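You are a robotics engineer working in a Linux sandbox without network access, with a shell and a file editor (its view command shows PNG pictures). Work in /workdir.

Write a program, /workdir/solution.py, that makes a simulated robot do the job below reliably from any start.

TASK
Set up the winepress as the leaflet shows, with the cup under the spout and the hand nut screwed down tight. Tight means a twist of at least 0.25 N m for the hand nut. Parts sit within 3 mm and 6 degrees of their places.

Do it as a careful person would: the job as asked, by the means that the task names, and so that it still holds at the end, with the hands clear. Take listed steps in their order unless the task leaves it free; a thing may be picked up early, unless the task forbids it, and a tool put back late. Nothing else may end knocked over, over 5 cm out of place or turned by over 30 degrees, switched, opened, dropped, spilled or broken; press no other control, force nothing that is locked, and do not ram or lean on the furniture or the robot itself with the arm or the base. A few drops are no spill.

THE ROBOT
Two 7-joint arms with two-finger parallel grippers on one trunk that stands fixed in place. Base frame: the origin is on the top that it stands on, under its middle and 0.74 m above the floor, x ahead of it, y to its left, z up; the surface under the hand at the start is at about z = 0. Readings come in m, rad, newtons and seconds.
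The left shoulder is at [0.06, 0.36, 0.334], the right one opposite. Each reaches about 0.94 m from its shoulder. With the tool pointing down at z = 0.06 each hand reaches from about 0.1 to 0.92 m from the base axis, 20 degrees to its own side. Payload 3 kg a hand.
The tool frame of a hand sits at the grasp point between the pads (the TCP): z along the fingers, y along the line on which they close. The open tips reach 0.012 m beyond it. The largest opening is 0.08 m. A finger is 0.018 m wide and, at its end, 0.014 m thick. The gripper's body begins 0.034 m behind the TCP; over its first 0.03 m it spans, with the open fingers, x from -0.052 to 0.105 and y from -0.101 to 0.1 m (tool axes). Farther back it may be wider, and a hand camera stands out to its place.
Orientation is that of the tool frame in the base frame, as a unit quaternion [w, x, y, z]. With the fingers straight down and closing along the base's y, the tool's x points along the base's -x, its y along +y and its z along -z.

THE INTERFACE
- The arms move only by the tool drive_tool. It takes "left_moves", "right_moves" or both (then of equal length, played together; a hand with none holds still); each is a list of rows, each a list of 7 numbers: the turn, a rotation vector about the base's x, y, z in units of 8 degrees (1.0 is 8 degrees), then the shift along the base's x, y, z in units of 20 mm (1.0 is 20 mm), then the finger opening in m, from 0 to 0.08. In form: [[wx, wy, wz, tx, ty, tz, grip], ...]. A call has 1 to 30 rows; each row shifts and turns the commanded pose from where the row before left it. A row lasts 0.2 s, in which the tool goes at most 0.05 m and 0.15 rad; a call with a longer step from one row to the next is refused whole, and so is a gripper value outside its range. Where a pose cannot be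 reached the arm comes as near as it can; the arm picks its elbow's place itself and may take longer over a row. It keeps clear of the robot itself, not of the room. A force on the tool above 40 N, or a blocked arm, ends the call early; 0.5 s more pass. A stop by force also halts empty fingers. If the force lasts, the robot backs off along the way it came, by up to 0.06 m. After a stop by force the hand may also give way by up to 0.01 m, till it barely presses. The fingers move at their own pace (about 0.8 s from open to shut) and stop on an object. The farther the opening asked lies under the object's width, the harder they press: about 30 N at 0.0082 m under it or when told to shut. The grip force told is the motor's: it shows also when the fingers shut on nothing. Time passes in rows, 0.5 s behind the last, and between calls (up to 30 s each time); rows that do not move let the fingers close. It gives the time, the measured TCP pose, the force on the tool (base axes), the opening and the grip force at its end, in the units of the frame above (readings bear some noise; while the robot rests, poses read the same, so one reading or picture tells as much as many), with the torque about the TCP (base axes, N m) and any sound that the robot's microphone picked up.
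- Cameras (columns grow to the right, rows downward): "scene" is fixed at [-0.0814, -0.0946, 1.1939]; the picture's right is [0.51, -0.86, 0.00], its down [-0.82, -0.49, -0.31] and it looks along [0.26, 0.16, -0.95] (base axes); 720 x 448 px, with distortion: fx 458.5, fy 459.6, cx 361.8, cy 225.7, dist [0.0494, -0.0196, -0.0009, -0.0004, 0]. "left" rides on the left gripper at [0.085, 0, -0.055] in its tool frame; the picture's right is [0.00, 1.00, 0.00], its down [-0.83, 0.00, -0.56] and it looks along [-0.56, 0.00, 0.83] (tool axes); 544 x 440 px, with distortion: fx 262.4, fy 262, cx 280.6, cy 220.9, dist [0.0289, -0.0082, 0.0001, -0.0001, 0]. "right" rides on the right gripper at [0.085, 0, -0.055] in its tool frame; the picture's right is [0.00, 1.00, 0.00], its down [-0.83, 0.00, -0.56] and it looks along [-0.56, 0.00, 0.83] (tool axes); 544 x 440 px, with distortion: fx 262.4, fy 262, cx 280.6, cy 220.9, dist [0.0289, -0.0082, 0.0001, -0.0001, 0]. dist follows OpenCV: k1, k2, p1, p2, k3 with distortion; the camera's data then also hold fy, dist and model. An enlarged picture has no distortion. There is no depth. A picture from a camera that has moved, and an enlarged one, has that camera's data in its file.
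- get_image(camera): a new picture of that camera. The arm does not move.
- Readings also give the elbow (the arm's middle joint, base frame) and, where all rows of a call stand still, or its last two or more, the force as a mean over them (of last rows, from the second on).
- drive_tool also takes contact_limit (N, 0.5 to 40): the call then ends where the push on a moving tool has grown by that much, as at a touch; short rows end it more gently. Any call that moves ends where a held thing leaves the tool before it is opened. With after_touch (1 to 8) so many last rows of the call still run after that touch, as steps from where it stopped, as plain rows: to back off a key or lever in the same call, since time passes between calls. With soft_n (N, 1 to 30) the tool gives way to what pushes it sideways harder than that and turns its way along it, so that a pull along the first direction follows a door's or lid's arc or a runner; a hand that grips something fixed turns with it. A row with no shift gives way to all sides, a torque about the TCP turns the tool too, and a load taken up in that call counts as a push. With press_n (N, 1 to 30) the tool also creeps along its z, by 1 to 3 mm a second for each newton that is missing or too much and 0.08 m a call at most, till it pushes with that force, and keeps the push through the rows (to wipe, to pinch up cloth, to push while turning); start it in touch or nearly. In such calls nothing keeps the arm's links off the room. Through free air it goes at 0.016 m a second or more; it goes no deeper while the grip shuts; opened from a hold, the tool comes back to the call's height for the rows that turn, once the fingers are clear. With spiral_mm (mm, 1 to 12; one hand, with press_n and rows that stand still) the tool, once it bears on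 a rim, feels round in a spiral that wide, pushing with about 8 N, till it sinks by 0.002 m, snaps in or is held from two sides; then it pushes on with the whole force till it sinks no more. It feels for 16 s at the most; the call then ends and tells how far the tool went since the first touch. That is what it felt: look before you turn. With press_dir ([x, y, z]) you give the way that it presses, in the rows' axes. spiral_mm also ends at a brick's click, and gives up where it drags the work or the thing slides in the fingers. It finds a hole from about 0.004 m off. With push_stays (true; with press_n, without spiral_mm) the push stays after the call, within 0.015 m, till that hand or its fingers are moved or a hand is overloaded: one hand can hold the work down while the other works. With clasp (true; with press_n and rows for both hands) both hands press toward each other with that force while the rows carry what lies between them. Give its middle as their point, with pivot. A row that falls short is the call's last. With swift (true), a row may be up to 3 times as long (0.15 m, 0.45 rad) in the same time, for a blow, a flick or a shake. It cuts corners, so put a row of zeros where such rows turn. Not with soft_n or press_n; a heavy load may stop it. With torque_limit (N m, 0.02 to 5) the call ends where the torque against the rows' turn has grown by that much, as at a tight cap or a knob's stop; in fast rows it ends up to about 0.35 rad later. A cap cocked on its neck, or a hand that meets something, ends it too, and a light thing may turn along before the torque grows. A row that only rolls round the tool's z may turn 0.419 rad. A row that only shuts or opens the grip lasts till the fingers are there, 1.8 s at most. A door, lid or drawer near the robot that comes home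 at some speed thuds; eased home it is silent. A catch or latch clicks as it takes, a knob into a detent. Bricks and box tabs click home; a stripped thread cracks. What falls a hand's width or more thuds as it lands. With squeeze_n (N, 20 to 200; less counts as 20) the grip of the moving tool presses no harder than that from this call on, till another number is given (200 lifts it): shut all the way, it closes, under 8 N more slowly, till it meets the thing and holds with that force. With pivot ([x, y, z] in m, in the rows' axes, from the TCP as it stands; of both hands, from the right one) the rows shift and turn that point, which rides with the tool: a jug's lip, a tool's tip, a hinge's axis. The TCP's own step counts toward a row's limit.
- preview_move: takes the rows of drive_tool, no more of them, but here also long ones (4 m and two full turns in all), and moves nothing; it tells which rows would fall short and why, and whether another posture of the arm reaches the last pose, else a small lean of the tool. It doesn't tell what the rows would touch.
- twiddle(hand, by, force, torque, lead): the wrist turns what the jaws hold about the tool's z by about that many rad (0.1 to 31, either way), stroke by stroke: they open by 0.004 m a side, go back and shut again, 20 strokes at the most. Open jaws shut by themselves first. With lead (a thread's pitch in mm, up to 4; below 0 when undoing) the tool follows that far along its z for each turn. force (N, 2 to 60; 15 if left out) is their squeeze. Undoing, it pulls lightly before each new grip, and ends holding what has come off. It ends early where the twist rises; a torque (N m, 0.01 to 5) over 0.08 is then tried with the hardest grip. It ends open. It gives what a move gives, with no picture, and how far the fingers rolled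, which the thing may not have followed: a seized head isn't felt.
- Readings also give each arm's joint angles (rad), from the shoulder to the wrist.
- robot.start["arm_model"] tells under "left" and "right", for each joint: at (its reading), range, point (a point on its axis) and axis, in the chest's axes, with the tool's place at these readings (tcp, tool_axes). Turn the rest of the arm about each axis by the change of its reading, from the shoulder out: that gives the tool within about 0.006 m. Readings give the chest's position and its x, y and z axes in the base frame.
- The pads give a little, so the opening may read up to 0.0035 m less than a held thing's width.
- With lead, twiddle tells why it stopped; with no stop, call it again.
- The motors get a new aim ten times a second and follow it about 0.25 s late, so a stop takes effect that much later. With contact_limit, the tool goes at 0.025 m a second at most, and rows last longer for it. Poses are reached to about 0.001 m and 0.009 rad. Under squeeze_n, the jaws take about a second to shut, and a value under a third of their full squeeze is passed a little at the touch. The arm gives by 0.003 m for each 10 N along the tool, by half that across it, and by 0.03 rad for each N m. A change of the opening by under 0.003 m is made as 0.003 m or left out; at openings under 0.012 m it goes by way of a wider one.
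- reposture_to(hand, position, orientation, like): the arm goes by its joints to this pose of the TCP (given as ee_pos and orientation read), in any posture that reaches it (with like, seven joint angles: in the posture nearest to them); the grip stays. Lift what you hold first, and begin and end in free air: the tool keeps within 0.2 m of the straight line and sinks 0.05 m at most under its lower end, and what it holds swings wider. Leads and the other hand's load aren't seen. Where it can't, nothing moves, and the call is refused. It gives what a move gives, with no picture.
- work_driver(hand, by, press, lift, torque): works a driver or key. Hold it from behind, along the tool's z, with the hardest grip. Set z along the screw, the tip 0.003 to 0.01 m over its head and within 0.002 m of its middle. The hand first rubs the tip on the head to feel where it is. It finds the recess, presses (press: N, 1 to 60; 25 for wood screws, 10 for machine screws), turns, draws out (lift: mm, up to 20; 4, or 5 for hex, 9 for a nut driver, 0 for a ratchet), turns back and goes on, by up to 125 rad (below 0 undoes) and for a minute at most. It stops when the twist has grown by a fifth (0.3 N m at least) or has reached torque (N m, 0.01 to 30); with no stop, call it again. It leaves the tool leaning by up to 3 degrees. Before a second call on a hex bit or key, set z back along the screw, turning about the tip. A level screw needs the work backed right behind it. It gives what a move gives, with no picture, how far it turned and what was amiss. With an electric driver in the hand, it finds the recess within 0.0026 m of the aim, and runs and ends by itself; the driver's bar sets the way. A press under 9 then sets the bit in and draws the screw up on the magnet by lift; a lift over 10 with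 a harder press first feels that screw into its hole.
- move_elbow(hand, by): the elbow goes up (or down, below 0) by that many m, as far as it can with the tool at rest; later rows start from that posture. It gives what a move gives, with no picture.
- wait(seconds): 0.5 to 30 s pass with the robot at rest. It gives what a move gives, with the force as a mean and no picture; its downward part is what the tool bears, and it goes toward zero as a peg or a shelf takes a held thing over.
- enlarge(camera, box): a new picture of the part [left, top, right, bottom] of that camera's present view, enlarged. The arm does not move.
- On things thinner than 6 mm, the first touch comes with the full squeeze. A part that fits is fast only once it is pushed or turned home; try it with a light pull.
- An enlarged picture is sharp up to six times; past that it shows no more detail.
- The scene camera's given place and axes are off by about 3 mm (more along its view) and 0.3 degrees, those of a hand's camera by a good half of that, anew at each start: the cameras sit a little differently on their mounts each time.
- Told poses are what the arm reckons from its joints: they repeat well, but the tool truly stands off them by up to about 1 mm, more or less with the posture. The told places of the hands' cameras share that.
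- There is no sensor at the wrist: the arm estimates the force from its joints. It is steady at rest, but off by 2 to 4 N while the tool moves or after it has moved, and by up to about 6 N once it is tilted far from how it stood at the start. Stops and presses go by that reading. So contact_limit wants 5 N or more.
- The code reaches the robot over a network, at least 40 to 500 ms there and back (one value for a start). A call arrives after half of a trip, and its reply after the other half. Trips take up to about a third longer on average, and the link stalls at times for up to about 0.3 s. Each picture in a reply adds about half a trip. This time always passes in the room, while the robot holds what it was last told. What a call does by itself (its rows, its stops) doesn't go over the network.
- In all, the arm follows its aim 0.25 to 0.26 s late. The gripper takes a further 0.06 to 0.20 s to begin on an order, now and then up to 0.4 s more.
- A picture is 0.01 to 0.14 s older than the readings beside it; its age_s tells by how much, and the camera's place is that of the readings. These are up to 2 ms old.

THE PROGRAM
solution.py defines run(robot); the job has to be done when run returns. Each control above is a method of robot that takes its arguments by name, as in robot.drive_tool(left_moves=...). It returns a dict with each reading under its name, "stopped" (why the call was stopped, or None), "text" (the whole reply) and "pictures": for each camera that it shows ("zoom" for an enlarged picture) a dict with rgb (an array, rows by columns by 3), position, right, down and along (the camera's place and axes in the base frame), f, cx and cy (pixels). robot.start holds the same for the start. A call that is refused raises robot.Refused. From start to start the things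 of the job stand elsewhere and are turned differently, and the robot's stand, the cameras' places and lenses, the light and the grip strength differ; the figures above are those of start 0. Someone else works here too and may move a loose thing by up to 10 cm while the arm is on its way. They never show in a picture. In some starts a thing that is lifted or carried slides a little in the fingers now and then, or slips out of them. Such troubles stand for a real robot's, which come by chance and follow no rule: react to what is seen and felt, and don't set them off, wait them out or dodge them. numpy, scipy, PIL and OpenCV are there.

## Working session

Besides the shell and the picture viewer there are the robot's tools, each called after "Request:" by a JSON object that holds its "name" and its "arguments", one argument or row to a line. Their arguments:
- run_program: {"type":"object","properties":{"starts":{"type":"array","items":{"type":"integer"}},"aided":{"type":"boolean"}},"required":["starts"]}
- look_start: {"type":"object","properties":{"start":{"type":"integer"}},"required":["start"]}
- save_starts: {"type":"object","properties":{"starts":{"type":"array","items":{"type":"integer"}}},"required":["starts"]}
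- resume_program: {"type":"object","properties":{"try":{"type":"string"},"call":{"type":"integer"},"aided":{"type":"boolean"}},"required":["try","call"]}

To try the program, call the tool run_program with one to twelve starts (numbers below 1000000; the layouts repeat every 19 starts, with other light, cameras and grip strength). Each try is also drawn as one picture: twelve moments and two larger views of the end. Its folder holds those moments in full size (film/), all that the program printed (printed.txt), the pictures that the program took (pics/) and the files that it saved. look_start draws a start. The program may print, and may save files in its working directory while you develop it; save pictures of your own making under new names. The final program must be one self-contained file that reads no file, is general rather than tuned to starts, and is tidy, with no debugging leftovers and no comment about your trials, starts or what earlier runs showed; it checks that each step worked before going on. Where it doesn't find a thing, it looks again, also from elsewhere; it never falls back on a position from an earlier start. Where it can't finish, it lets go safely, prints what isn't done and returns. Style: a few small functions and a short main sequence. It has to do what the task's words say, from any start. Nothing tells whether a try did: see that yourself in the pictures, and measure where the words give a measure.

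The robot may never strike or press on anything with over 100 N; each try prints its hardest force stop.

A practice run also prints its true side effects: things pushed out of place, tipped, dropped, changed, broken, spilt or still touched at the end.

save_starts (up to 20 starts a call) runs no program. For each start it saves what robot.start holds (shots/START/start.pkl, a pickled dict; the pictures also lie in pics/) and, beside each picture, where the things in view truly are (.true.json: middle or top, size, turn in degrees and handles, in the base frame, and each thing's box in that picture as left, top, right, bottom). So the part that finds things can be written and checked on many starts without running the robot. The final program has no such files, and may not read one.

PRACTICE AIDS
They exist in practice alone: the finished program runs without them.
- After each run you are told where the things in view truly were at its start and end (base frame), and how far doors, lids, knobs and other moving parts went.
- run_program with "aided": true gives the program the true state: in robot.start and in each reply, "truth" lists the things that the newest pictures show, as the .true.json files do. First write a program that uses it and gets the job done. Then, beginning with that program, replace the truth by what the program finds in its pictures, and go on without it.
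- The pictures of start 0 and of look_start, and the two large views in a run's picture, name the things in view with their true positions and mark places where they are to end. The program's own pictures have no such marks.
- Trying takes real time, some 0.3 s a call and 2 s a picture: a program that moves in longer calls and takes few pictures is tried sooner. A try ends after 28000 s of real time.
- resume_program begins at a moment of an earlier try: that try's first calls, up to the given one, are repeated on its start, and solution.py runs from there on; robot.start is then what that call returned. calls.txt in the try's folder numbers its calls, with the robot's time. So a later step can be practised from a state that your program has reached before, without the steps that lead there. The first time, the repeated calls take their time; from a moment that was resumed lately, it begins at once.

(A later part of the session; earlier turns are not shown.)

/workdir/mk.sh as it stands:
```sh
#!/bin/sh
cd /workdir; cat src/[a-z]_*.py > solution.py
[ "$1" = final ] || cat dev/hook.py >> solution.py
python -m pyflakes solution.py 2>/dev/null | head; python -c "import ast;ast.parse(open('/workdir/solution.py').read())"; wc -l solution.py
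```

```bash
cd /workdir; grep -h "straddle WASHER" runs/039_start*/log.txt runs/038_start*/log.txt | cut -c1-170
```

```text
 303  419.4     fit straddle WASHER 0.99 [528.4 130.8   8.7  -0.   -0.   28.6] moved [-0.1  0.3  0.3] 
 341  500.6     fit straddle WASHER 0.33 [461.2 411.8   0.   -0.   -0.   99. ] moved [0.3 0.3 0. ] 
 341  500.6     fit straddle WASHER 0.99 [462.7 405.    8.1   0.   -0.   98.9] moved [ 1.6 -6.9  8.1] 
 348  537.3     fit straddle WASHER 0.33 [ 511.4  336.1    0.1    0.     0.  -127. ] moved [-0.3 -0.1  0. ] 
 348  537.3     fit straddle WASHER 0.99 [ 516.   341.     7.7    0.    -0.  -125.4] moved [4.6 4.9 7.7] 
 295  400.3     fit straddle WASHER 0.43 [470.4 275.9   0.   -0.    0.   17.9] moved [-0.1 -0.2  0. ] 
 295  400.3     fit straddle WASHER 0.99 [466.3 273.9   8.7   0.   -0.   17. ] moved [-4.1 -2.   8.7] 
 299  452.2     fit straddle WASHER 0.44 [505.7 409.2  -0.    0.    0.  -70. ] moved [ 1.  1. -0.] 
 299  452.2     fit straddle WASHER 0.97 [503.8 413.2   8.2   0.   -0.  -72.4] moved [-1.9  4.   8.1] 
 334  473.1     fit straddle WASHER 0.43 [492.3 255.1   0.    0.    0.   10.8] moved [-1.5  0.1  0. ] 
 334  473.1     fit straddle WASHER 0.98 [488.4 253.1   7.8   0.   -0.    9.4] moved [-3.9 -2.   7.8] 
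 303  426.7     fit straddle WASHER 0.43 [467.3 421.3   0.   -0.    0.   45.9] moved [-0.5 -0.5  0. ] 
 303  426.7     fit straddle WASHER 0.99 [464.1 417.9   8.3   0.   -0.   45.1] moved [-3.1 -3.3  8.2] 
 312  475.8     fit straddle WASHER 0.45 [490.5 184.3  -0.    0.    0.  -27. ] moved [-0.2  0.6 -0. ] 
 312  475.8     fit straddle WASHER 0.99 [486.9 186.3   8.3  -0.    0.  -25. ] moved [-3.7  2.1  8.3] 
 294  427.1     fit straddle WASHER 0.23 [498.7 456.5   0.    0.   -0.   50.7] moved [ 0.9 -0.6 -0. ] 
 294  427.1     fit straddle WASHER 0.99 [494.8 452.4   8.1  -0.   -0.   49.8] moved [-3.9 -4.1  8.1] 
 287  385.2     fit straddle WASHER 0.45 [586.9 152.4   0.   -0.    0.  -31.5] moved [-0.7  0.6  0. ] 
 287  385.2     fit straddle WASHER 1.00 [583.7 155.2   8.7   0.   -0.  -30.5] moved [-3.2  2.7  8.6] 
 345  567.6     fit straddle WASHER 0.44 [552.8 331.5  -0.    0.    0.  -36.6] moved [ 0.2  0.1 -0. ] 
 345  567.6     fit straddle WASHER 0.99 [549.5 333.3   7.9   0.   -0.  -37.5] moved [-3.2  1.8  7.9] 
 305  454.1     fit straddle WASHER 0.26 [ 451.1  393.9   -0.    -0.     0.  -176.5] moved [-0.6  0.2 -0. ] 
 305  454.1     fit straddle WASHER 0.99 [ 458.   393.3    8.6    0.    -0.  -177.1] moved [ 6.9 -0.6  8.6] 
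 413  639.1     fit straddle WASHER 0.16 [394.3 157.4 214.3   0.   -0.  -60. ] moved [-0.6 -0.5  0. ] 
 413  639.1     fit straddle WASHER 0.00 [395.9 148.4 198.3   0.   -0.  -64.4] moved [  1.5  -9.  -16. ] 
 413  639.1     fit straddle WASHER 0.92 [395.5 148.7 201.7  -1.3  -4.7 -61.6] moved [  1.1  -8.4 -12.6] 
 413  639.1     fit straddle WASHER 0.31 [390.9 153.7 213.9 -12.9  18.2 -58.5] moved [-2.1 -4.4 -1. ] 
 413  639.1     fit straddle WASHER 0.31 [392.1 151.4 213.2 -18.2  -0.9 -46.8] moved [-1.3 -5.4 -1.6] 
 413  639.1     fit straddle WASHER 0.56 [394.3 149.4 208.4  -7.9 -12.3 -55.9] moved [ 0.1 -7.3 -6.3] 
 413  639.1     fit straddle WASHER 0.81 [394.  150.5 204.3  -2.2  -0.  -67.7] moved [ -0.1  -7.  -10.3] 
 413  639.1     fit straddle WASHER 0.36 [392.7 151.9 208.1  -5.8   3.4 -75.7] moved [-1.1 -5.8 -6.6] 
 413  639.1     fit straddle WASHER 0.34 [390.2 154.9 214.   -9.3   7.2 -72.4] moved [-3.3 -2.9 -0.7] 
 446  696.0     fit straddle WASHER 0.28 [443.4 -85.8  -0.    0.    0.   79.2] moved [-0.2  1.6 -0. ] 
 446  696.0     fit straddle WASHER 0.34 [441.9 -93.8   8.5   0.    0.   81. ] moved [-1.5 -7.9  8.5] 
 446  696.0     fit straddle WASHER 0.29 [442.7 -88.9   2.9  -4.9  -2.   82.5] moved [-1.  -3.2  2.9] 
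 446  696.0     fit straddle WASHER 0.27 [440.6 -89.    2.9  11.6  -5.3  76.5] moved [-1.5  0.2 -2.6] 
 446  696.0     fit straddle WASHER 0.34 [442.3 -92.5   6.8  -3.2  12.9  82.6] moved [-0.5 -2.   1.3] 
 446  696.0     fit straddle WASHER 0.37 [442.6 -91.2   5.4  -5.8  10.9  82. ] moved [-0.3 -0.9 -0.1] 
 446  696.0     fit straddle WASHER 0.29 [442.6 -90.2   4.2  -5.3  -0.3  82.5] moved [-0.4 -0.5 -1.2] 
 446  696.0     fit straddle WASHER 0.27 [443.2 -90.8   8.   -9.8  -9.7  76.5] moved [-0.2 -1.5  2.5] 
 446  696.0     fit straddle WASHER 0.40 [441.9 -93.4   8.2   0.   -3.2  80.4] moved [-0.8 -4.   2.8] 
 316  437.3     fit straddle WASHER 0.19 [ 403.4  259.5    0.     0.     0.  -151.6] moved [-0.8 -1.1  0. ] 
 316  437.3     fit straddle WASHER 0.99 [ 408.2  261.9    8.1    0.    -0.  -153.9] moved [4.8 2.4 8. ] 
 359  666.7     fit straddle WASHER 0.45 [ 453.2  395.    -0.    -0.     0.  -176.5] moved [ 1.3  0.1 -0. ] 
 359  666.7     fit straddle WASHER 0.99 [ 457.2  394.3    7.7   -0.    -0.  -177.4] moved [ 4.  -0.7  7.7] 
 353  538.1     fit straddle WASHER 0.44 [451.6 391.9  -0.   -0.    0.   13.7] moved [-1.3 -0.7 -0. ] 
 353  538.1     fit straddle WASHER 0.99 [447.8 390.9   7.9   0.   -0.   12.6] moved [-3.8 -1.   7.9] 
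 299  451.8     fit straddle WASHER 0.43 [420.4 226.7   0.    0.    0.  -92.7] moved [ 0.9  0.8 -0. ] 
 299  451.8     fit straddle WASHER 0.99 [420.8 230.9   8.6   0.   -0.  -92.7] moved [0.5 4.2 8.6] 
```

```bash
cd /workdir; tail -n 3 my/mockA.txt; cp -r src src_042; ./mk.sh final; md5sum solution.py
```

```text
12 0 ok  downs 1 calls 209 t28 
14 0 ok  downs 0 calls 190 t16 
16 0 ok  downs 1 calls 203 t19 
1730 solution.py
078e36c2c36a3f3eda02e84f4590756d  solution.py
```

Request:
{"name": "run_program", "arguments": {
  "starts": [159,160,161,162,163,165,166,167,168,169,170,171]
}}

```text
start 159: the program ran to its end; ended at 1076 s after 457 calls; force stops 2, the hardest at 40 N; side effects: none; picture: runs/042_start159/film.png
truly, at the start (base frame, m): half board middle [0.302, 0.367, 0.015], turned 97.0 degrees; notched block middle [0.234, 0.004, 0.013], turned 94.0 degrees; notched block middle [0.229, -0.23, 0.013], turned -92.0 degrees; half board middle [0.397, 0.388, 0.015], turned -85.0 degrees; notched block middle [0.606, 0.018, 0.013], turned -151.0 degrees; notched block middle [0.372, -0.178, 0.013], turned 32.0 degrees; pressure plate middle [0.618, 0.191, 0.011], turned 103.0 degrees; thick washer middle [0.492, 0.406, 0.012], turned -64.0 degrees; enamel cup middle [0.541, -0.166, 0.02], turned 113.0 degrees; hand nut middle [0.387, 0.532, 0.012], turned -142.0 degrees; leaflet middle [0.672, 0.493, 0.133], turned -86.0 degrees
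truly, at the end (base frame, m): half board middle [0.429, 0.15, 0.155], turned -90.0 degrees; notched block middle [0.424, 0.15, 0.185], turned 90.0 degrees; notched block middle [0.365, 0.15, 0.185], turned 90.0 degrees; half board middle [0.36, 0.15, 0.155], turned 90.0 degrees; notched block middle [0.395, 0.12, 0.167], turned 179.0 degrees; notched block middle [0.395, 0.18, 0.167], turned -1.0 degrees; pressure plate middle [0.395, 0.15, 0.208], turned -151.0 degrees; thick washer middle [0.395, 0.15, 0.222], turned -69.0 degrees; enamel cup middle [0.394, 0.003, 0.032], turned 65.0 degrees; hand nut middle [0.395, 0.15, 0.238], turned 112.0 degrees
cup under the spout: the cup is no longer where it was
cup under the spout: the cup slipped in the right hand and fell
cup under the spout: the cup slipped in the left hand and fell
half boards: the half board slipped in the left hand and fell
half boards: the fingers did not close on the half board

start 160: the program ran to its end; ended at 753 s after 425 calls; force stops 0; side effects: none; picture: runs/042_start160/film.png
truly, at the start (base frame, m): half board middle [0.226, 0.254, 0.015], turned 137.0 degrees; notched block middle [0.211, -0.115, 0.013], turned -174.0 degrees; notched block middle [0.385, -0.221, 0.013], turned -42.0 degrees; half board middle [0.316, 0.546, 0.015], turned 175.0 degrees; notched block middle [0.592, -0.032, 0.013], turned -83.0 degrees; notched block middle [0.108, -0.143, 0.013], turned 76.0 degrees; pressure plate middle [0.494, 0.264, 0.011], turned -93.0 degrees; thick washer middle [0.444, 0.373, 0.012], turned -93.0 degrees; enamel cup middle [0.643, -0.196, 0.02], turned 51.0 degrees; hand nut middle [0.332, 0.4, 0.012], turned -32.0 degrees; leaflet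 middle [0.672, 0.444, 0.133], turned -88.0 degrees; peg rest middle [0.444, 0.373, 0.007], turned -93.0 degrees
truly, at the end (base frame, m): half board middle [0.43, 0.049, 0.155], turned -90.0 degrees; notched block middle [0.395, 0.02, 0.167], turned -180.0 degrees; notched block middle [0.366, 0.05, 0.185], turned -90.0 degrees; half board middle [0.36, 0.05, 0.155], turned 90.0 degrees; notched block middle [0.425, 0.05, 0.185], turned -90.0 degrees; notched block middle [0.395, 0.08, 0.167], turned 0.0 degrees; pressure plate middle [0.395, 0.05, 0.208], turned 94.0 degrees; thick washer middle [0.395, 0.049, 0.222], turned 29.0 degrees; enamel cup middle [0.395, -0.097, 0.032], turned 156.0 degrees; hand nut middle [0.395, 0.05, 0.238], turned 52.0 degrees
washer: the right arm would fall short

start 161: the program ran to its end; ended at 765 s after 384 calls; force stops 0; side effects: none; picture: runs/042_start161/film.png
truly, at the start (base frame, m): half board middle [0.268, 0.339, 0.015], turned -22.0 degrees; notched block middle [0.554, -0.051, 0.013], turned 95.0 degrees; notched block middle [0.219, -0.229, 0.013], turned -81.0 degrees; half board middle [0.399, 0.261, 0.015], turned -97.0 degrees; notched block middle [0.363, -0.224, 0.013], turned 111.0 degrees; notched block middle [0.607, -0.26, 0.013], turned -18.0 degrees; pressure plate middle [0.643, 0.085, 0.011], turned -105.0 degrees; thick washer middle [0.494, 0.405, 0.012], turned -121.0 degrees; enamel cup middle [0.162, -0.102, 0.02], turned -67.0 degrees; hand nut middle [0.373, 0.446, 0.012], turned -31.0 degrees
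truly, at the end (base frame, m): half board middle [0.36, 0.05, 0.155], turned 90.0 degrees; notched block middle [0.365, 0.05, 0.185], turned 90.0 degrees; notched block middle [0.425, 0.05, 0.185], turned 90.0 degrees; half board middle [0.43, 0.05, 0.155], turned -90.0 degrees; notched block middle [0.395, 0.02, 0.167], turned -180.0 degrees; notched block middle [0.395, 0.079, 0.167], turned -180.0 degrees; pressure plate middle [0.395, 0.05, 0.208], turned -157.0 degrees; thick washer middle [0.395, 0.05, 0.222], turned 150.0 degrees; enamel cup middle [0.395, -0.096, 0.032], turned -120.0 degrees; hand nut middle [0.395, 0.05, 0.238], turned -127.0 degrees
upper blocks: the block slipped in the left hand and fell

start 162: the program ran to its end; ended at 1046 s after 497 calls; force stops 0; side effects: none; picture: runs/042_start162/film.png
truly, at the start (base frame, m): half board middle [0.226, 0.026, 0.015], turned -87.0 degrees; notched block middle [0.252, -0.11, 0.013], turned -107.0 degrees; notched block middle [0.238, -0.289, 0.013], turned -91.0 degrees; half board middle [0.325, 0.297, 0.015], turned -59.0 degrees; notched block middle [0.542, -0.229, 0.013], turned 44.0 degrees; notched block middle [0.419, -0.344, 0.013], turned -3.0 degrees; pressure plate middle [0.334, 0.451, 0.011], turned -145.0 degrees; thick washer middle [0.436, 0.295, 0.012], turned -98.0 degrees; enamel cup middle [0.381, -0.257, 0.02], turned 104.0 degrees
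truly, at the end (base frame, m): half board middle [0.36, 0.05, 0.155], turned 91.0 degrees; notched block middle [0.425, 0.05, 0.185], turned -90.0 degrees; notched block middle [0.365, 0.05, 0.185], turned 90.0 degrees; half board middle [0.431, 0.05, 0.155], turned -90.0 degrees; notched block middle [0.395, 0.08, 0.167], turned 0.0 degrees; notched block middle [0.395, 0.02, 0.167], turned 180.0 degrees; pressure plate middle [0.395, 0.05, 0.208], turned 136.0 degrees; thick washer middle [0.395, 0.05, 0.222], turned -55.0 degrees; enamel cup middle [0.395, -0.096, 0.032], turned 12.0 degrees; hand nut middle [0.395, 0.05, 0.238], turned 2.0 degrees
upper blocks: the block slipped in the left hand and fell

start 163: the program ran to its end; ended at 750 s after 384 calls; force stops 0; side effects: none; picture: runs/042_start163/film.png
truly, at the start (base frame, m): half board middle [0.111, 0.201, 0.015], turned 86.0 degrees; notched block middle [0.244, -0.047, 0.013], turned 48.0 degrees; notched block middle [0.28, -0.476, 0.013], turned 58.0 degrees; half board middle [0.283, 0.192, 0.015], turned -111.0 degrees; notched block middle [0.335, -0.394, 0.013], turned -3.0 degrees; notched block middle [0.17, -0.161, 0.013], turned 87.0 degrees; pressure plate middle [0.52, 0.166, 0.011], turned -81.0 degrees; thick washer middle [0.407, 0.263, 0.012], turned -94.0 degrees; enamel cup middle [0.374, -0.304, 0.02], turned 61.0 degrees; hand nut middle [0.41, 0.449, 0.012], turned 68.0 degrees; leaflet middle [0.687, 0.271, 0.133], turned -90.0 degrees
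truly, at the end (base frame, m): half board middle [0.361, -0.05, 0.155], turned 90.0 degrees; notched block middle [0.365, -0.05, 0.185], turned 90.0 degrees; notched block middle [0.425, -0.05, 0.185], turned -90.0 degrees; half board middle [0.43, -0.049, 0.155], turned -90.0 degrees; notched block middle [0.395, -0.08, 0.167], turned 0.0 degrees; notched block middle [0.395, -0.02, 0.167], turned 180.0 degrees; pressure plate middle [0.395, -0.05, 0.208], turned -152.0 degrees; thick washer middle [0.395, -0.05, 0.222], turned 95.0 degrees; enamel cup middle [0.395, -0.196, 0.032], turned 27.0 degrees; hand nut middle [0.395, -0.05, 0.238], turned 3.0 degrees
half boards: the half board slipped in the right hand and fell

start 165: the program ran to its end; ended at 903 s after 441 calls; force stops 0; side effects: none; picture: runs/042_start165/film.png
truly, at the start (base frame, m): half board middle [0.153, 0.138, 0.015], turned -75.0 degrees; notched block middle [0.603, -0.274, 0.013], turned -17.0 degrees; notched block middle [0.398, -0.419, 0.013], turned 16.0 degrees; half board middle [0.34, 0.289, 0.015], turned -114.0 degrees; notched block middle [0.12, -0.023, 0.013], turned -153.0 degrees; notched block middle [0.271, -0.234, 0.013], turned 106.0 degrees; pressure plate middle [0.568, 0.055, 0.011], turned -94.0 degrees; thick washer middle [0.449, 0.389, 0.012], turned -93.0 degrees; enamel cup middle [0.525, -0.069, 0.02], turned -172.0 degrees; hand nut middle [0.235, 0.316, 0.012], turned 10.0 degrees; leaflet middle [0.625, 0.413, 0.133], turned -96.0 degrees
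truly, at the end (base frame, m): half board middle [0.38, 0.05, 0.155], turned -90.0 degrees; notched block middle [0.345, 0.02, 0.167], turned 0.0 degrees; notched block middle [0.315, 0.05, 0.185], turned 90.0 degrees; half board middle [0.31, 0.05, 0.155], turned 90.0 degrees; notched block middle [0.375, 0.05, 0.185], turned 90.0 degrees; notched block middle [0.345, 0.08, 0.167], turned -180.0 degrees; pressure plate middle [0.346, 0.051, 0.208], turned -79.0 degrees; thick washer middle [0.345, 0.05, 0.222], turned -175.0 degrees; enamel cup middle [0.345, -0.096, 0.032], turned -126.0 degrees; hand nut middle [0.345, 0.05, 0.238], turned -5.0 degrees
lower blocks: the block slipped in the left hand and fell
pressure plate: the pressure plate slipped in the left hand and fell

start 166: the program ran to its end; ended at 774 s after 379 calls; force stops 0; side effects: none; picture: runs/042_start166/film.png
truly, at the start (base frame, m): half board middle [0.358, 0.483, 0.015], turned 42.0 degrees; notched block middle [0.592, -0.313, 0.013], turned 133.0 degrees; notched block middle [0.367, -0.332, 0.013], turned -68.0 degrees; half board middle [0.324, 0.294, 0.015], turned 84.0 degrees; notched block middle [0.284, -0.306, 0.013], turned -98.0 degrees; notched block middle [0.192, -0.068, 0.013], turned 60.0 degrees; pressure plate middle [0.545, 0.006, 0.011], turned -18.0 degrees; thick washer middle [0.422, 0.231, 0.012], turned -107.0 degrees; enamel cup middle [0.475, -0.258, 0.02], turned -162.0 degrees; peg rest middle [0.422, 0.231, 0.007], turned -107.0 degrees
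truly, at the end (base frame, m): half board middle [0.43, 0.05, 0.155], turned -90.0 degrees; notched block middle [0.395, 0.08, 0.167], turned -180.0 degrees; notched block middle [0.366, 0.05, 0.185], turned 90.0 degrees; half board middle [0.36, 0.05, 0.155], turned 91.0 degrees; notched block middle [0.395, 0.02, 0.167], turned 180.0 degrees; notched block middle [0.425, 0.05, 0.185], turned 90.0 degrees; pressure plate middle [0.395, 0.05, 0.208], turned 11.0 degrees; thick washer middle [0.395, 0.05, 0.222], turned -148.0 degrees; enamel cup middle [0.395, -0.096, 0.032], turned -73.0 degrees; hand nut middle [0.395, 0.05, 0.238], turned 1.0 degrees

start 167: the program ran to its end; ended at 693 s after 374 calls; force stops 0; side effects: none; picture: runs/042_start167/film.png
truly, at the start (base frame, m): half board middle [0.141, 0.043, 0.015], turned 21.0 degrees; notched block middle [0.307, -0.422, 0.013], turned -53.0 degrees; notched block middle [0.44, -0.495, 0.013], turned -165.0 degrees; half board middle [0.354, 0.061, 0.015], turned 149.0 degrees; notched block middle [0.202, -0.197, 0.013], turned -149.0 degrees; notched block middle [0.174, -0.479, 0.013], turned -107.0 degrees; pressure plate middle [0.525, 0.04, 0.011], turned -90.0 degrees; thick washer middle [0.53, 0.131, 0.012], turned -91.0 degrees; enamel cup middle [0.626, -0.32, 0.02], turned 2.0 degrees; hand nut middle [0.384, 0.183, 0.012], turned -84.0 degrees; leaflet middle [0.695, 0.122, 0.133], turned -94.0 degrees
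truly, at the end (base frame, m): half board middle [0.36, -0.15, 0.155], turned 90.0 degrees; notched block middle [0.365, -0.15, 0.185], turned 90.0 degrees; notched block middle [0.395, -0.12, 0.167], turned 180.0 degrees; half board middle [0.43, -0.15, 0.155], turned -90.0 degrees; notched block middle [0.395, -0.18, 0.167], turned -180.0 degrees; notched block middle [0.425, -0.149, 0.185], turned 90.0 degrees; pressure plate middle [0.396, -0.15, 0.208], turned 135.0 degrees; thick washer middle [0.395, -0.149, 0.222], turned 34.0 degrees; enamel cup middle [0.395, -0.297, 0.032], turned -2.0 degrees; hand nut middle [0.395, -0.15, 0.238], turned 51.0 degrees

start 168: the program ran to its end; ended at 744 s after 400 calls; force stops 0; side effects: none; picture: runs/042_start168/film.png
truly, at the start (base frame, m): half board middle [0.103, 0.193, 0.015], turned -164.0 degrees; notched block middle [0.415, -0.27, 0.013], turned -143.0 degrees; notched block middle [0.4, -0.412, 0.013], turned -68.0 degrees; half board middle [0.327, 0.284, 0.015], turned -117.0 degrees; notched block middle [0.303, -0.339, 0.013], turned -93.0 degrees; notched block middle [0.58, -0.116, 0.013], turned 169.0 degrees; pressure plate middle [0.619, 0.037, 0.011], turned 83.0 degrees; thick washer middle [0.463, 0.406, 0.012], turned -66.0 degrees; enamel cup middle [0.511, -0.274, 0.02], turned 89.0 degrees; hand nut middle [0.363, 0.472, 0.012], turned 129.0 degrees
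truly, at the end (base frame, m): half board middle [0.431, 0.05, 0.155], turned -90.0 degrees; notched block middle [0.395, 0.08, 0.167], turned -1.0 degrees; notched block middle [0.365, 0.05, 0.185], turned 90.0 degrees; half board middle [0.36, 0.051, 0.155], turned 90.0 degrees; notched block middle [0.425, 0.05, 0.185], turned 90.0 degrees; notched block middle [0.396, 0.021, 0.167], turned 0.0 degrees; pressure plate middle [0.394, 0.05, 0.208], turned 56.0 degrees; enamel cup middle [0.396, -0.097, 0.032], turned 10.0 degrees; hand nut middle [0.395, 0.05, 0.238], turned 62.0 degrees

start 169: the program ran to its end; ended at 712 s after 361 calls; force stops 0; side effects: none; picture: runs/042_start169/film.png
truly, at the start (base frame, m): half board middle [0.288, 0.33, 0.015], turned -125.0 degrees; notched block middle [0.58, -0.024, 0.013], turned -47.0 degrees; notched block middle [0.429, -0.246, 0.013], turned -153.0 degrees; half board middle [0.411, 0.333, 0.015], turned -83.0 degrees; notched block middle [0.261, -0.354, 0.013], turned -168.0 degrees; notched block middle [0.218, -0.145, 0.013], turned 98.0 degrees; pressure plate middle [0.514, 0.224, 0.011], turned 88.0 degrees; thick washer middle [0.515, 0.342, 0.012], turned -95.0 degrees; enamel cup middle [0.538, -0.223, 0.02], turned 71.0 degrees; hand nut middle [0.303, 0.458, 0.012], turned 130.0 degrees; peg rest middle [0.515, 0.342, 0.007], turned -95.0 degrees; leaflet middle [0.693, 0.425, 0.133], turned -86.0 degrees
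truly, at the end (base frame, m): half board middle [0.359, 0.05, 0.155], turned 91.0 degrees; notched block middle [0.365, 0.05, 0.185], turned -91.0 degrees; notched block middle [0.395, 0.08, 0.167], turned 180.0 degrees; half board middle [0.43, 0.05, 0.155], turned -90.0 degrees; notched block middle [0.425, 0.05, 0.185], turned 90.0 degrees; notched block middle [0.394, 0.02, 0.167], turned -180.0 degrees; pressure plate middle [0.396, 0.05, 0.208], turned 19.0 degrees; thick washer middle [0.395, 0.05, 0.222], turned 108.0 degrees; enamel cup middle [0.395, -0.096, 0.032], turned -38.0 degrees; hand nut middle [0.395, 0.05, 0.238], turned 64.0 degrees

start 170: the program ran to its end; ended at 845 s after 363 calls; force stops 0; side effects: none; picture: runs/042_start170/film.png
truly, at the start (base frame, m): half board middle [0.129, 0.126, 0.015], turned 151.0 degrees; notched block middle [0.283, -0.498, 0.013], turned 98.0 degrees; half board middle [0.337, 0.208, 0.015], turned -56.0 degrees; notched block middle [0.432, -0.427, 0.013], turned -169.0 degrees; notched block middle [0.59, -0.301, 0.013], turned 30.0 degrees; pressure plate middle [0.632, -0.027, 0.011], turned 55.0 degrees; thick washer middle [0.465, 0.273, 0.012], turned -125.0 degrees; enamel cup middle [0.433, -0.339, 0.02], turned 175.0 degrees; hand nut middle [0.314, 0.346, 0.012], turned 77.0 degrees
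truly, at the end (base frame, m): half board middle [0.36, -0.05, 0.155], turned 89.0 degrees; notched block middle [0.365, -0.051, 0.185], turned 90.0 degrees; notched block middle [0.426, -0.05, 0.185], turned -90.0 degrees; half board middle [0.43, -0.05, 0.155], turned -90.0 degrees; notched block middle [0.395, -0.02, 0.167], turned 0.0 degrees; notched block middle [0.396, -0.08, 0.167], turned 0.0 degrees; pressure plate middle [0.395, -0.05, 0.208], turned 70.0 degrees; thick washer middle [0.396, -0.05, 0.222], turned 143.0 degrees; enamel cup middle [0.396, -0.197, 0.032], turned -173.0 degrees; hand nut middle [0.395, -0.05, 0.238], turned -118.0 degrees
cup under the spout: the cup is no longer where it was

start 171: the program ran to its end; ended at 976 s after 453 calls; force stops 0; side effects: none; picture: runs/042_start171/film.png
truly, at the start (base frame, m): half board middle [0.229, 0.327, 0.015], turned 161.0 degrees; notched block middle [0.238, -0.387, 0.013], turned 15.0 degrees; notched block middle [0.174, -0.176, 0.013], turned -133.0 degrees; half board middle [0.395, 0.409, 0.015], turned -84.0 degrees; notched block middle [0.186, -0.008, 0.013], turned -121.0 degrees; notched block middle [0.313, -0.257, 0.013], turned -47.0 degrees; pressure plate middle [0.501, 0.234, 0.011], turned -69.0 degrees; thick washer middle [0.505, 0.412, 0.012], turned -87.0 degrees; enamel cup middle [0.642, 0.068, 0.02], turned 127.0 degrees; hand nut middle [0.182, 0.176, 0.012], turned -128.0 degrees; leaflet middle [0.694, 0.404, 0.133], turned -86.0 degrees
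truly, at the end (base frame, m): half board middle [0.431, 0.051, 0.155], turned -90.0 degrees; notched block middle [0.366, 0.051, 0.185], turned -90.0 degrees; notched block middle [0.395, 0.08, 0.167], turned 0.0 degrees; half board middle [0.36, 0.05, 0.155], turned 89.0 degrees; notched block middle [0.425, 0.05, 0.185], turned -90.0 degrees; notched block middle [0.395, 0.02, 0.167], turned 180.0 degrees; pressure plate middle [0.395, 0.05, 0.208], turned -85.0 degrees; thick washer middle [0.395, 0.05, 0.222], turned 167.0 degrees; enamel cup middle [0.395, -0.098, 0.032], turned -54.0 degrees; hand nut middle [0.395, 0.05, 0.238], turned -130.0 degrees
cup under the spout: the cup slipped in the right hand and fell
cup under the spout: the cup slipped in the right hand and fell
```

```bash
cd /workdir; md5sum solution.py; cmp solution.py runs/042_start159/solution.py && echo same; ls runs/042_start159 runs/042_start159/film; grep -v -E "s (drive_tool|enlarge|reposture_to|wait|preview_move)$" runs/042_start159/calls.txt | head -20 | cut -c1-300; echo; for s in 159 160 161 162 163 165 166 167 168 169 170 171; do echo "$s: $(grep -c twiddle runs/042_start$s/calls.txt) twiddle calls; not-done lines: $(grep -c 'Not done' runs/042_start$s/printed.txt)"; done
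```

```text
078e36c2c36a3f3eda02e84f4590756d  solution.py
same
runs/042_start159:
calls.txt
film
film.png
pics
printed.txt
solution.py

runs/042_start159/film:
00_0s.png
01_40s.png
02_79s.png
03_124s.png
04_175s.png
05_243s.png
06_309s.png
07_427s.png
08_592s.png
09_732s.png
10_861s.png
11_1076s.png
451 956.7 s twiddle
452 1026.2 s twiddle
453 1066.2 s twiddle

159: 3 twiddle calls; not-done lines: 0
160: 3 twiddle calls; not-done lines: 0
161: 3 twiddle calls; not-done lines: 0
162: 3 twiddle calls; not-done lines: 0
163: 3 twiddle calls; not-done lines: 0
165: 3 twiddle calls; not-done lines: 0
166: 3 twiddle calls; not-done lines: 0
167: 3 twiddle calls; not-done lines: 0
168: 3 twiddle calls; not-done lines: 0
169: 3 twiddle calls; not-done lines: 0
170: 3 twiddle calls; not-done lines: 0
171: 3 twiddle calls; not-done lines: 0
```

View /workdir/runs/042_start159/film.png

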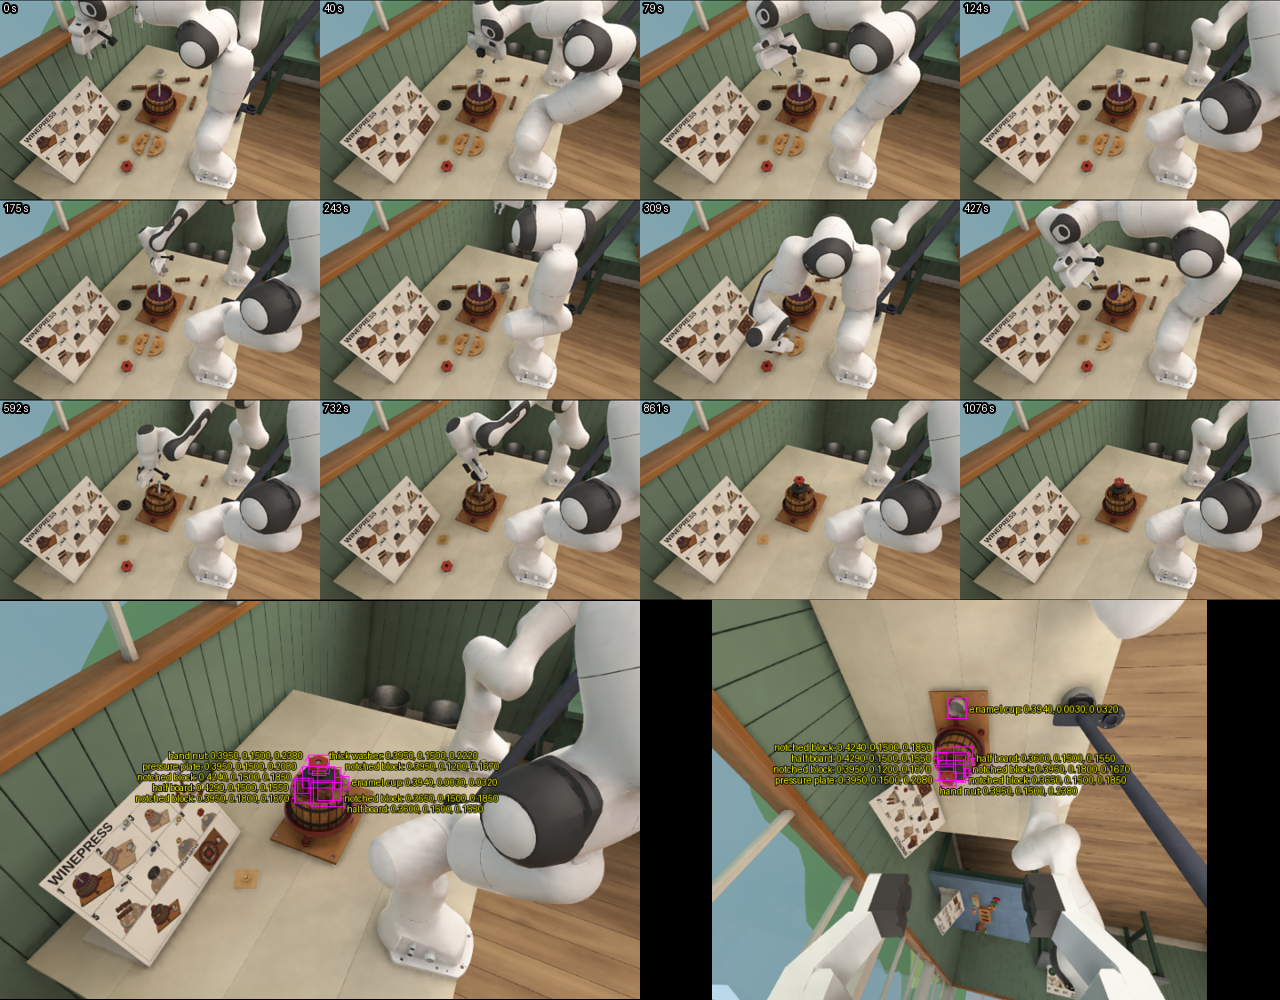

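View /workdir/runs/042_start168/film.png

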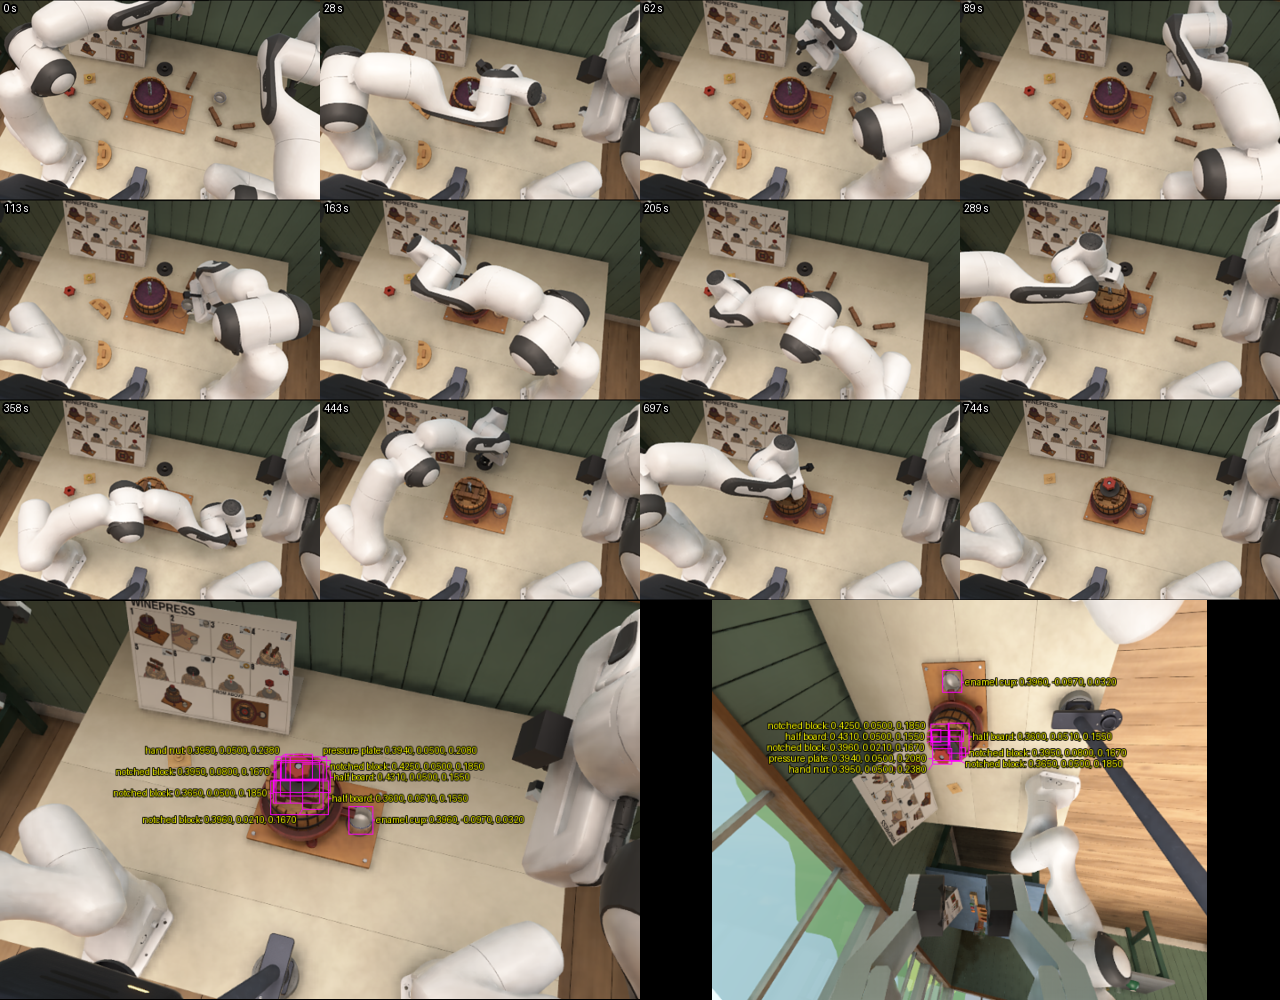

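```bash
cd /workdir; awk '$2>235 && $2<430' runs/042_start159/calls.txt | awk '{printf "%s:%s:%s  ", $1,$2,$4} END{print ""}' | fold -w 220; ls runs/042_start159/pics | grep png | tr '\n' ' ' | fold -w 220; echo; cat runs/042_start159/printed.txt
```

```text
103:240.2:reposture_to  104:243.4:reposture_to  105:245.8:reposture_to  106:247.8:drive_tool  107:249.3:wait  108:249.9:enlarge  109:250.9:preview_move  110:253.3:drive_tool  111:253.9:preview_move  112:257.0:drive_tool 
 113:259.7:drive_tool  114:263.5:drive_tool  115:264.0:enlarge  116:266.2:reposture_to  117:267.7:wait  118:268.4:enlarge  119:269.4:preview_move  120:273.7:drive_tool  121:274.3:enlarge  122:275.2:preview_move  123:277.
8:drive_tool  124:278.3:enlarge  125:279.3:enlarge  126:281.2:drive_tool  127:281.8:enlarge  128:282.8:enlarge  129:284.9:drive_tool  130:286.5:drive_tool  131:288.0:drive_tool  132:292.3:drive_tool  133:292.8:enlarge  1
34:293.6:enlarge  135:297.5:drive_tool  136:299.7:reposture_to  137:303.7:reposture_to  138:305.2:wait  139:305.7:enlarge  140:306.6:preview_move  141:308.9:drive_tool  142:309.6:preview_move  143:312.8:drive_tool  144:3
14.4:drive_tool  145:316.1:drive_tool  146:319.8:drive_tool  147:320.4:enlarge  148:323.8:reposture_to  149:326.1:reposture_to  150:328.2:reposture_to  151:329.9:wait  152:330.4:enlarge  153:331.3:preview_move  154:336.5
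:drive_tool  155:337.0:enlarge  156:338.4:preview_move  157:340.6:drive_tool  158:341.1:enlarge  159:341.9:enlarge  160:343.8:drive_tool  161:344.4:enlarge  162:345.2:enlarge  163:348.2:drive_tool  164:350.3:drive_tool  
165:354.5:drive_tool  166:355.0:enlarge  167:356.0:enlarge  168:361.3:reposture_to  169:363.6:reposture_to  170:365.5:reposture_to  171:367.2:drive_tool  172:368.7:wait  173:369.3:enlarge  174:370.3:preview_move  175:372
.7:drive_tool  176:373.2:preview_move  177:376.4:drive_tool  178:378.5:drive_tool  179:382.5:drive_tool  180:383.0:enlarge  181:387.4:reposture_to  182:390.4:wait  183:392.6:reposture_to  184:394.1:wait  185:394.6:enlarg
e  186:396.8:enlarge  187:399.4:reposture_to  188:401.5:reposture_to  189:403.1:drive_tool  190:404.6:wait  191:405.2:enlarge  192:406.1:preview_move  193:408.4:drive_tool  194:408.9:preview_move  195:412.2:drive_tool  1
96:413.9:drive_tool  197:415.4:drive_tool  198:416.6:drive_tool  199:419.7:drive_tool  200:422.1:drive_tool  201:425.0:reposture_to  202:426.6:wait  203:427.1:enlarge  204:429.0:enlarge  
000_left.png 000_right.png 000_scene.png 001_zoom.png 002_zoom.png 008_zoom.png 013_zoom.png 017_zoom.png 022_zoom.png 026_zoom.png 031_zoom.png 035_zoom.png 040_zoom.png 044_zoom.png 049_zoom.png 050_zoom.png 052_zoom.p
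ng 053_zoom.png 054_zoom.png 056_zoom.png 057_zoom.png 059_zoom.png 060_zoom.png 061_zoom.png 063_zoom.png 068_zoom.png 069_zoom.png 071_zoom.png 078_zoom.png 086_zoom.png 087_zoom.png 091_zoom.png 099_zoom.png 107_zoom.
png 108_zoom.png 114_zoom.png 130_zoom.png 131_zoom.png 138_zoom.png 146_zoom.png 149_zoom.png 153_zoom.png 156_zoom.png 157_zoom.png 159_zoom.png 160_zoom.png 166_zoom.png 167_zoom.png 172_zoom.png 181_zoom.png 187_zoom
.png 190_zoom.png 193_zoom.png 194_zoom.png 197_zoom.png 198_zoom.png 202_zoom.png 203_zoom.png 210_zoom.png 217_zoom.png 223_zoom.png 224_zoom.png 230_zoom.png 243_zoom.png 244_zoom.png 248_zoom.png 255_zoom.png 261_zoo
m.png 264_zoom.png 267_zoom.png 268_zoom.png 270_zoom.png 271_zoom.png 277_zoom.png 278_zoom.png 282_zoom.png 290_zoom.png 293_zoom.png 296_zoom.png 297_zoom.png 302_zoom.png 303_zoom.png 310_zoom.png 318_zoom.png 322_zo
om.png 325_zoom.png 326_zoom.png 328_zoom.png 329_zoom.png 334_zoom.png 335_zoom.png 342_zoom.png 349_zoom.png 355_zoom.png 358_zoom.png 359_zoom.png 363_zoom.png 364_zoom.png 368_zoom.png 376_zoom.png 380_zoom.png 383_z
oom.png 384_zoom.png 386_zoom.png 387_zoom.png 392_zoom.png 393_zoom.png 399_zoom.png 406_zoom.png 411_zoom.png 415_zoom.png 416_zoom.png 418_zoom.png 419_zoom.png 421_zoom.png 422_zoom.png 426_zoom.png 427_zoom.png 434_
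zoom.png 442_zoom.png 446_zoom.png 449_zoom.png 450_zoom.png 452_zoom.png 453_zoom.png 458_zoom.png 459_zoom.png 465_zoom.png 472_zoom.png 475_zoom.png 478_zoom.png 479_zoom.png 481_zoom.png 482_zoom.png 487_zoom.png 488
_zoom.png 494_zoom.png 495_zoom.png 501_zoom.png 510_zoom.png 511_zoom.png 
cup under the spout: the cup is no longer where it was
cup under the spout: the cup slipped in the right hand and fell
cup under the spout: the cup slipped in the left hand and fell
half boards: the half board slipped in the left hand and fell
half boards: the fingers did not close on the half board
```

```bash
cd /workdir; cp solution.py my/final_042.py; cat > solution.py <<'E'
def run(robot):
    for line in robot.start["text"].split("\n"):
        if line and not line.startswith(("chest", "right_", "right j")):
            print(line[:260])
E
```

```text
(no output)
```

Request:
{"name": "resume_program", "arguments": {
  "try": "runs/042_start159",
  "call": 197
}}

```text
start 159: the program ran to its end; ended at 416 s after 0 calls; force stops 2, the hardest at 40 N; side effects: gp board0 is still touched; picture: runs/043_start159/film.png
truly, at the start (base frame, m): half board middle [0.302, 0.367, 0.015], turned 97.0 degrees; notched block middle [0.234, 0.004, 0.013], turned 94.0 degrees; notched block middle [0.229, -0.23, 0.013], turned -92.0 degrees; half board middle [0.397, 0.388, 0.015], turned -85.0 degrees; notched block middle [0.606, 0.018, 0.013], turned -151.0 degrees; notched block middle [0.372, -0.178, 0.013], turned 32.0 degrees; pressure plate middle [0.618, 0.191, 0.011], turned 103.0 degrees; thick washer middle [0.492, 0.406, 0.012], turned -64.0 degrees; enamel cup middle [0.541, -0.166, 0.02], turned 113.0 degrees; hand nut middle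 [0.387, 0.532, 0.012], turned -142.0 degrees; leaflet middle [0.672, 0.493, 0.133], turned -86.0 degrees
truly, at the end (base frame, m): half board middle [0.37, 0.365, 0.015], turned 93.0 degrees; notched block middle [0.234, 0.004, 0.013], turned 94.0 degrees; notched block middle [0.229, -0.23, 0.013], turned -92.0 degrees; half board middle [0.36, 0.149, 0.155], turned 90.0 degrees; notched block middle [0.606, 0.018, 0.013], turned -151.0 degrees; notched block middle [0.372, -0.178, 0.013], turned 32.0 degrees; pressure plate middle [0.618, 0.191, 0.011], turned 103.0 degrees; thick washer middle [0.492, 0.406, 0.012], turned -64.0 degrees; enamel cup middle [0.394, 0.003, 0.032], turned 65.0 degrees; hand nut middle [0.387, 0.532, 0.012], turned -142.0 degrees; peg rest middle [0.492, 0.406, 0.007], turned -64.0 degrees; leaflet middle [0.672, 0.493, 0.133], turned -86.0 degrees
t: 415.4
left_ee_pos: [0.3708, 0.3804, 0.0292]
left_orientation: [0.179, 0.697, -0.668, 0.19]
left_contact_force: [0.3, -0.2, 0.6]
left_mean force: [-0.61, 0.23, 1.56]
left_ft_torque: [-0.32, -0.12, -0.08]
left_grip_width: 0.0373
left_finger_force: 1.3
left_joint angles: [-0.103, 0.248, -0.066, 2.756, 1.243, 0.576, 0.241]
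left_elbow: [0.2159, 0.382, 0.62]
left joints allow a turn about the tool's z of: [3.84, -1.745]
stops so far: 2, the hardest at 40 N
stopped in row 1 (left hand): the force on the tool passed its limit at 40 N (the readings are from after the stop); the commanded pose is now the measured one
```

Request:
{"name": "resume_program", "arguments": {
  "try": "runs/042_start159",
  "call": 196
}}

```text
start 159: the program ran to its end; ended at 414 s after 0 calls; force stops 1, the hardest at 40 N; side effects: none; picture: runs/044_start159/film.png
truly, at the start (base frame, m): half board middle [0.302, 0.367, 0.015], turned 97.0 degrees; notched block middle [0.234, 0.004, 0.013], turned 94.0 degrees; notched block middle [0.229, -0.23, 0.013], turned -92.0 degrees; half board middle [0.397, 0.388, 0.015], turned -85.0 degrees; notched block middle [0.606, 0.018, 0.013], turned -151.0 degrees; notched block middle [0.372, -0.178, 0.013], turned 32.0 degrees; pressure plate middle [0.618, 0.191, 0.011], turned 103.0 degrees; thick washer middle [0.492, 0.406, 0.012], turned -64.0 degrees; enamel cup middle [0.541, -0.166, 0.02], turned 113.0 degrees; hand nut middle [0.387, 0.532, 0.012], turned -142.0 degrees; leaflet middle [0.672, 0.493, 0.133], turned -86.0 degrees
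truly, at the end (base frame, m): half board middle [0.371, 0.365, 0.015], turned 93.0 degrees; notched block middle [0.234, 0.004, 0.013], turned 94.0 degrees; notched block middle [0.229, -0.23, 0.013], turned -92.0 degrees; half board middle [0.36, 0.149, 0.155], turned 90.0 degrees; notched block middle [0.606, 0.018, 0.013], turned -151.0 degrees; notched block middle [0.372, -0.178, 0.013], turned 32.0 degrees; pressure plate middle [0.618, 0.191, 0.011], turned 103.0 degrees; thick washer middle [0.492, 0.406, 0.012], turned -64.0 degrees; enamel cup middle [0.394, 0.003, 0.032], turned 65.0 degrees; hand nut middle [0.387, 0.532, 0.012], turned -142.0 degrees; peg rest middle [0.492, 0.406, 0.007], turned -64.0 degrees; leaflet middle [0.672, 0.493, 0.133], turned -86.0 degrees
t: 413.9
left_ee_pos: [0.3707, 0.38, 0.0293]
left_orientation: [0.179, 0.697, -0.668, 0.191]
left_contact_force: [-0.2, -0.4, -1.7]
left_ft_torque: [-0.16, -0.1, -0.16]
left_grip_width: 0.038
left_finger_force: 0.5
left_joint angles: [-0.103, 0.248, -0.066, 2.758, 1.248, 0.576, 0.236]
left_elbow: [0.2161, 0.3819, 0.6199]
left joints allow a turn about the tool's z of: [3.84, -1.745]
stops so far: 1, the hardest at 40 N
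```

Request:
{"name": "resume_program", "arguments": {
  "try": "runs/042_start159",
  "call": 195
}}

```text
start 159: the program ran to its end; ended at 412 s after 0 calls; force stops 1, the hardest at 40 N; side effects: gp board0 is still touched; picture: runs/045_start159/film.png
truly, at the start (base frame, m): half board middle [0.302, 0.367, 0.015], turned 97.0 degrees; notched block middle [0.234, 0.004, 0.013], turned 94.0 degrees; notched block middle [0.229, -0.23, 0.013], turned -92.0 degrees; half board middle [0.397, 0.388, 0.015], turned -85.0 degrees; notched block middle [0.606, 0.018, 0.013], turned -151.0 degrees; notched block middle [0.372, -0.178, 0.013], turned 32.0 degrees; pressure plate middle [0.618, 0.191, 0.011], turned 103.0 degrees; thick washer middle [0.492, 0.406, 0.012], turned -64.0 degrees; enamel cup middle [0.541, -0.166, 0.02], turned 113.0 degrees; hand nut middle [0.387, 0.532, 0.012], turned -142.0 degrees; leaflet middle [0.672, 0.493, 0.133], turned -86.0 degrees
truly, at the end (base frame, m): half board middle [0.371, 0.365, 0.015], turned 93.0 degrees; notched block middle [0.234, 0.004, 0.013], turned 94.0 degrees; notched block middle [0.229, -0.23, 0.013], turned -92.0 degrees; half board middle [0.36, 0.149, 0.155], turned 90.0 degrees; notched block middle [0.606, 0.018, 0.013], turned -151.0 degrees; notched block middle [0.372, -0.178, 0.013], turned 32.0 degrees; pressure plate middle [0.618, 0.191, 0.011], turned 103.0 degrees; thick washer middle [0.492, 0.406, 0.012], turned -64.0 degrees; enamel cup middle [0.394, 0.003, 0.032], turned 65.0 degrees; hand nut middle [0.387, 0.532, 0.012], turned -142.0 degrees; peg rest middle [0.492, 0.406, 0.007], turned -64.0 degrees; leaflet middle [0.672, 0.493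, 0.133], turned -86.0 degrees
t: 412.2
left_ee_pos: [0.3707, 0.3798, 0.0292]
left_orientation: [0.177, 0.698, -0.668, 0.187]
left_contact_force: [-0.4, -0.3, -1.2]
left_ft_torque: [-0.19, -0.1, -0.1]
left_grip_width: 0.038
left_finger_force: 0.5
left_joint angles: [-0.098, 0.246, -0.065, 2.758, 1.246, 0.567, 0.244]
left_elbow: [0.2161, 0.3809, 0.6199]
left joints allow a turn about the tool's z of: [3.84, -1.745]
stops so far: 1, the hardest at 40 N
stopped in row 6 (left hand): the force on the tool changed by as much as was asked; the commanded pose now lies on the row's line, as far along as the tool got
```

Request:
{"name": "resume_program", "arguments": {
  "try": "runs/042_start159",
  "call": 144
}}

```text
start 159: the program ran to its end; ended at 315 s after 0 calls; force stops 1, the hardest at 40 N; side effects: gp board1 is still touched; picture: runs/046_start159/film.png
truly, at the start (base frame, m): half board middle [0.302, 0.367, 0.015], turned 97.0 degrees; notched block middle [0.234, 0.004, 0.013], turned 94.0 degrees; notched block middle [0.229, -0.23, 0.013], turned -92.0 degrees; half board middle [0.397, 0.388, 0.015], turned -85.0 degrees; notched block middle [0.606, 0.018, 0.013], turned -151.0 degrees; notched block middle [0.372, -0.178, 0.013], turned 32.0 degrees; pressure plate middle [0.618, 0.191, 0.011], turned 103.0 degrees; thick washer middle [0.492, 0.406, 0.012], turned -64.0 degrees; enamel cup middle [0.541, -0.166, 0.02], turned 113.0 degrees; hand nut middle [0.387, 0.532, 0.012], turned -142.0 degrees; leaflet middle [0.672, 0.493, 0.133], turned -86.0 degrees
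truly, at the end (base frame, m): half board middle [0.302, 0.367, 0.015], turned 97.0 degrees; notched block middle [0.234, 0.004, 0.013], turned 94.0 degrees; notched block middle [0.229, -0.23, 0.013], turned -92.0 degrees; half board middle [0.397, 0.388, 0.015], turned -85.0 degrees; notched block middle [0.606, 0.018, 0.013], turned -151.0 degrees; notched block middle [0.372, -0.178, 0.013], turned 32.0 degrees; pressure plate middle [0.618, 0.191, 0.011], turned 103.0 degrees; thick washer middle [0.492, 0.406, 0.012], turned -64.0 degrees; enamel cup middle [0.394, 0.003, 0.032], turned 65.0 degrees; hand nut middle [0.387, 0.532, 0.012], turned -142.0 degrees; peg rest middle [0.492, 0.406, 0.007], turned -64.0 degrees; leaflet middle [0.672, 0.493, 0.133], turned -86.0 degrees
t: 314.4
left_ee_pos: [0.3945, 0.4028, 0.0292]
left_orientation: [0.172, 0.714, -0.65, 0.192]
left_contact_force: [-1.1, 0.3, -2.3]
left_ft_torque: [-0.17, -0.21, -0.1]
left_grip_width: 0.0375
left_finger_force: 0.2
left_joint angles: [-0.01, 0.286, -0.208, 2.688, 1.225, 0.62, 0.279]
left_elbow: [0.2271, 0.3789, 0.6139]
left joints allow a turn about the tool's z of: [4.014, -1.745]
stops so far: 1, the hardest at 40 N
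```

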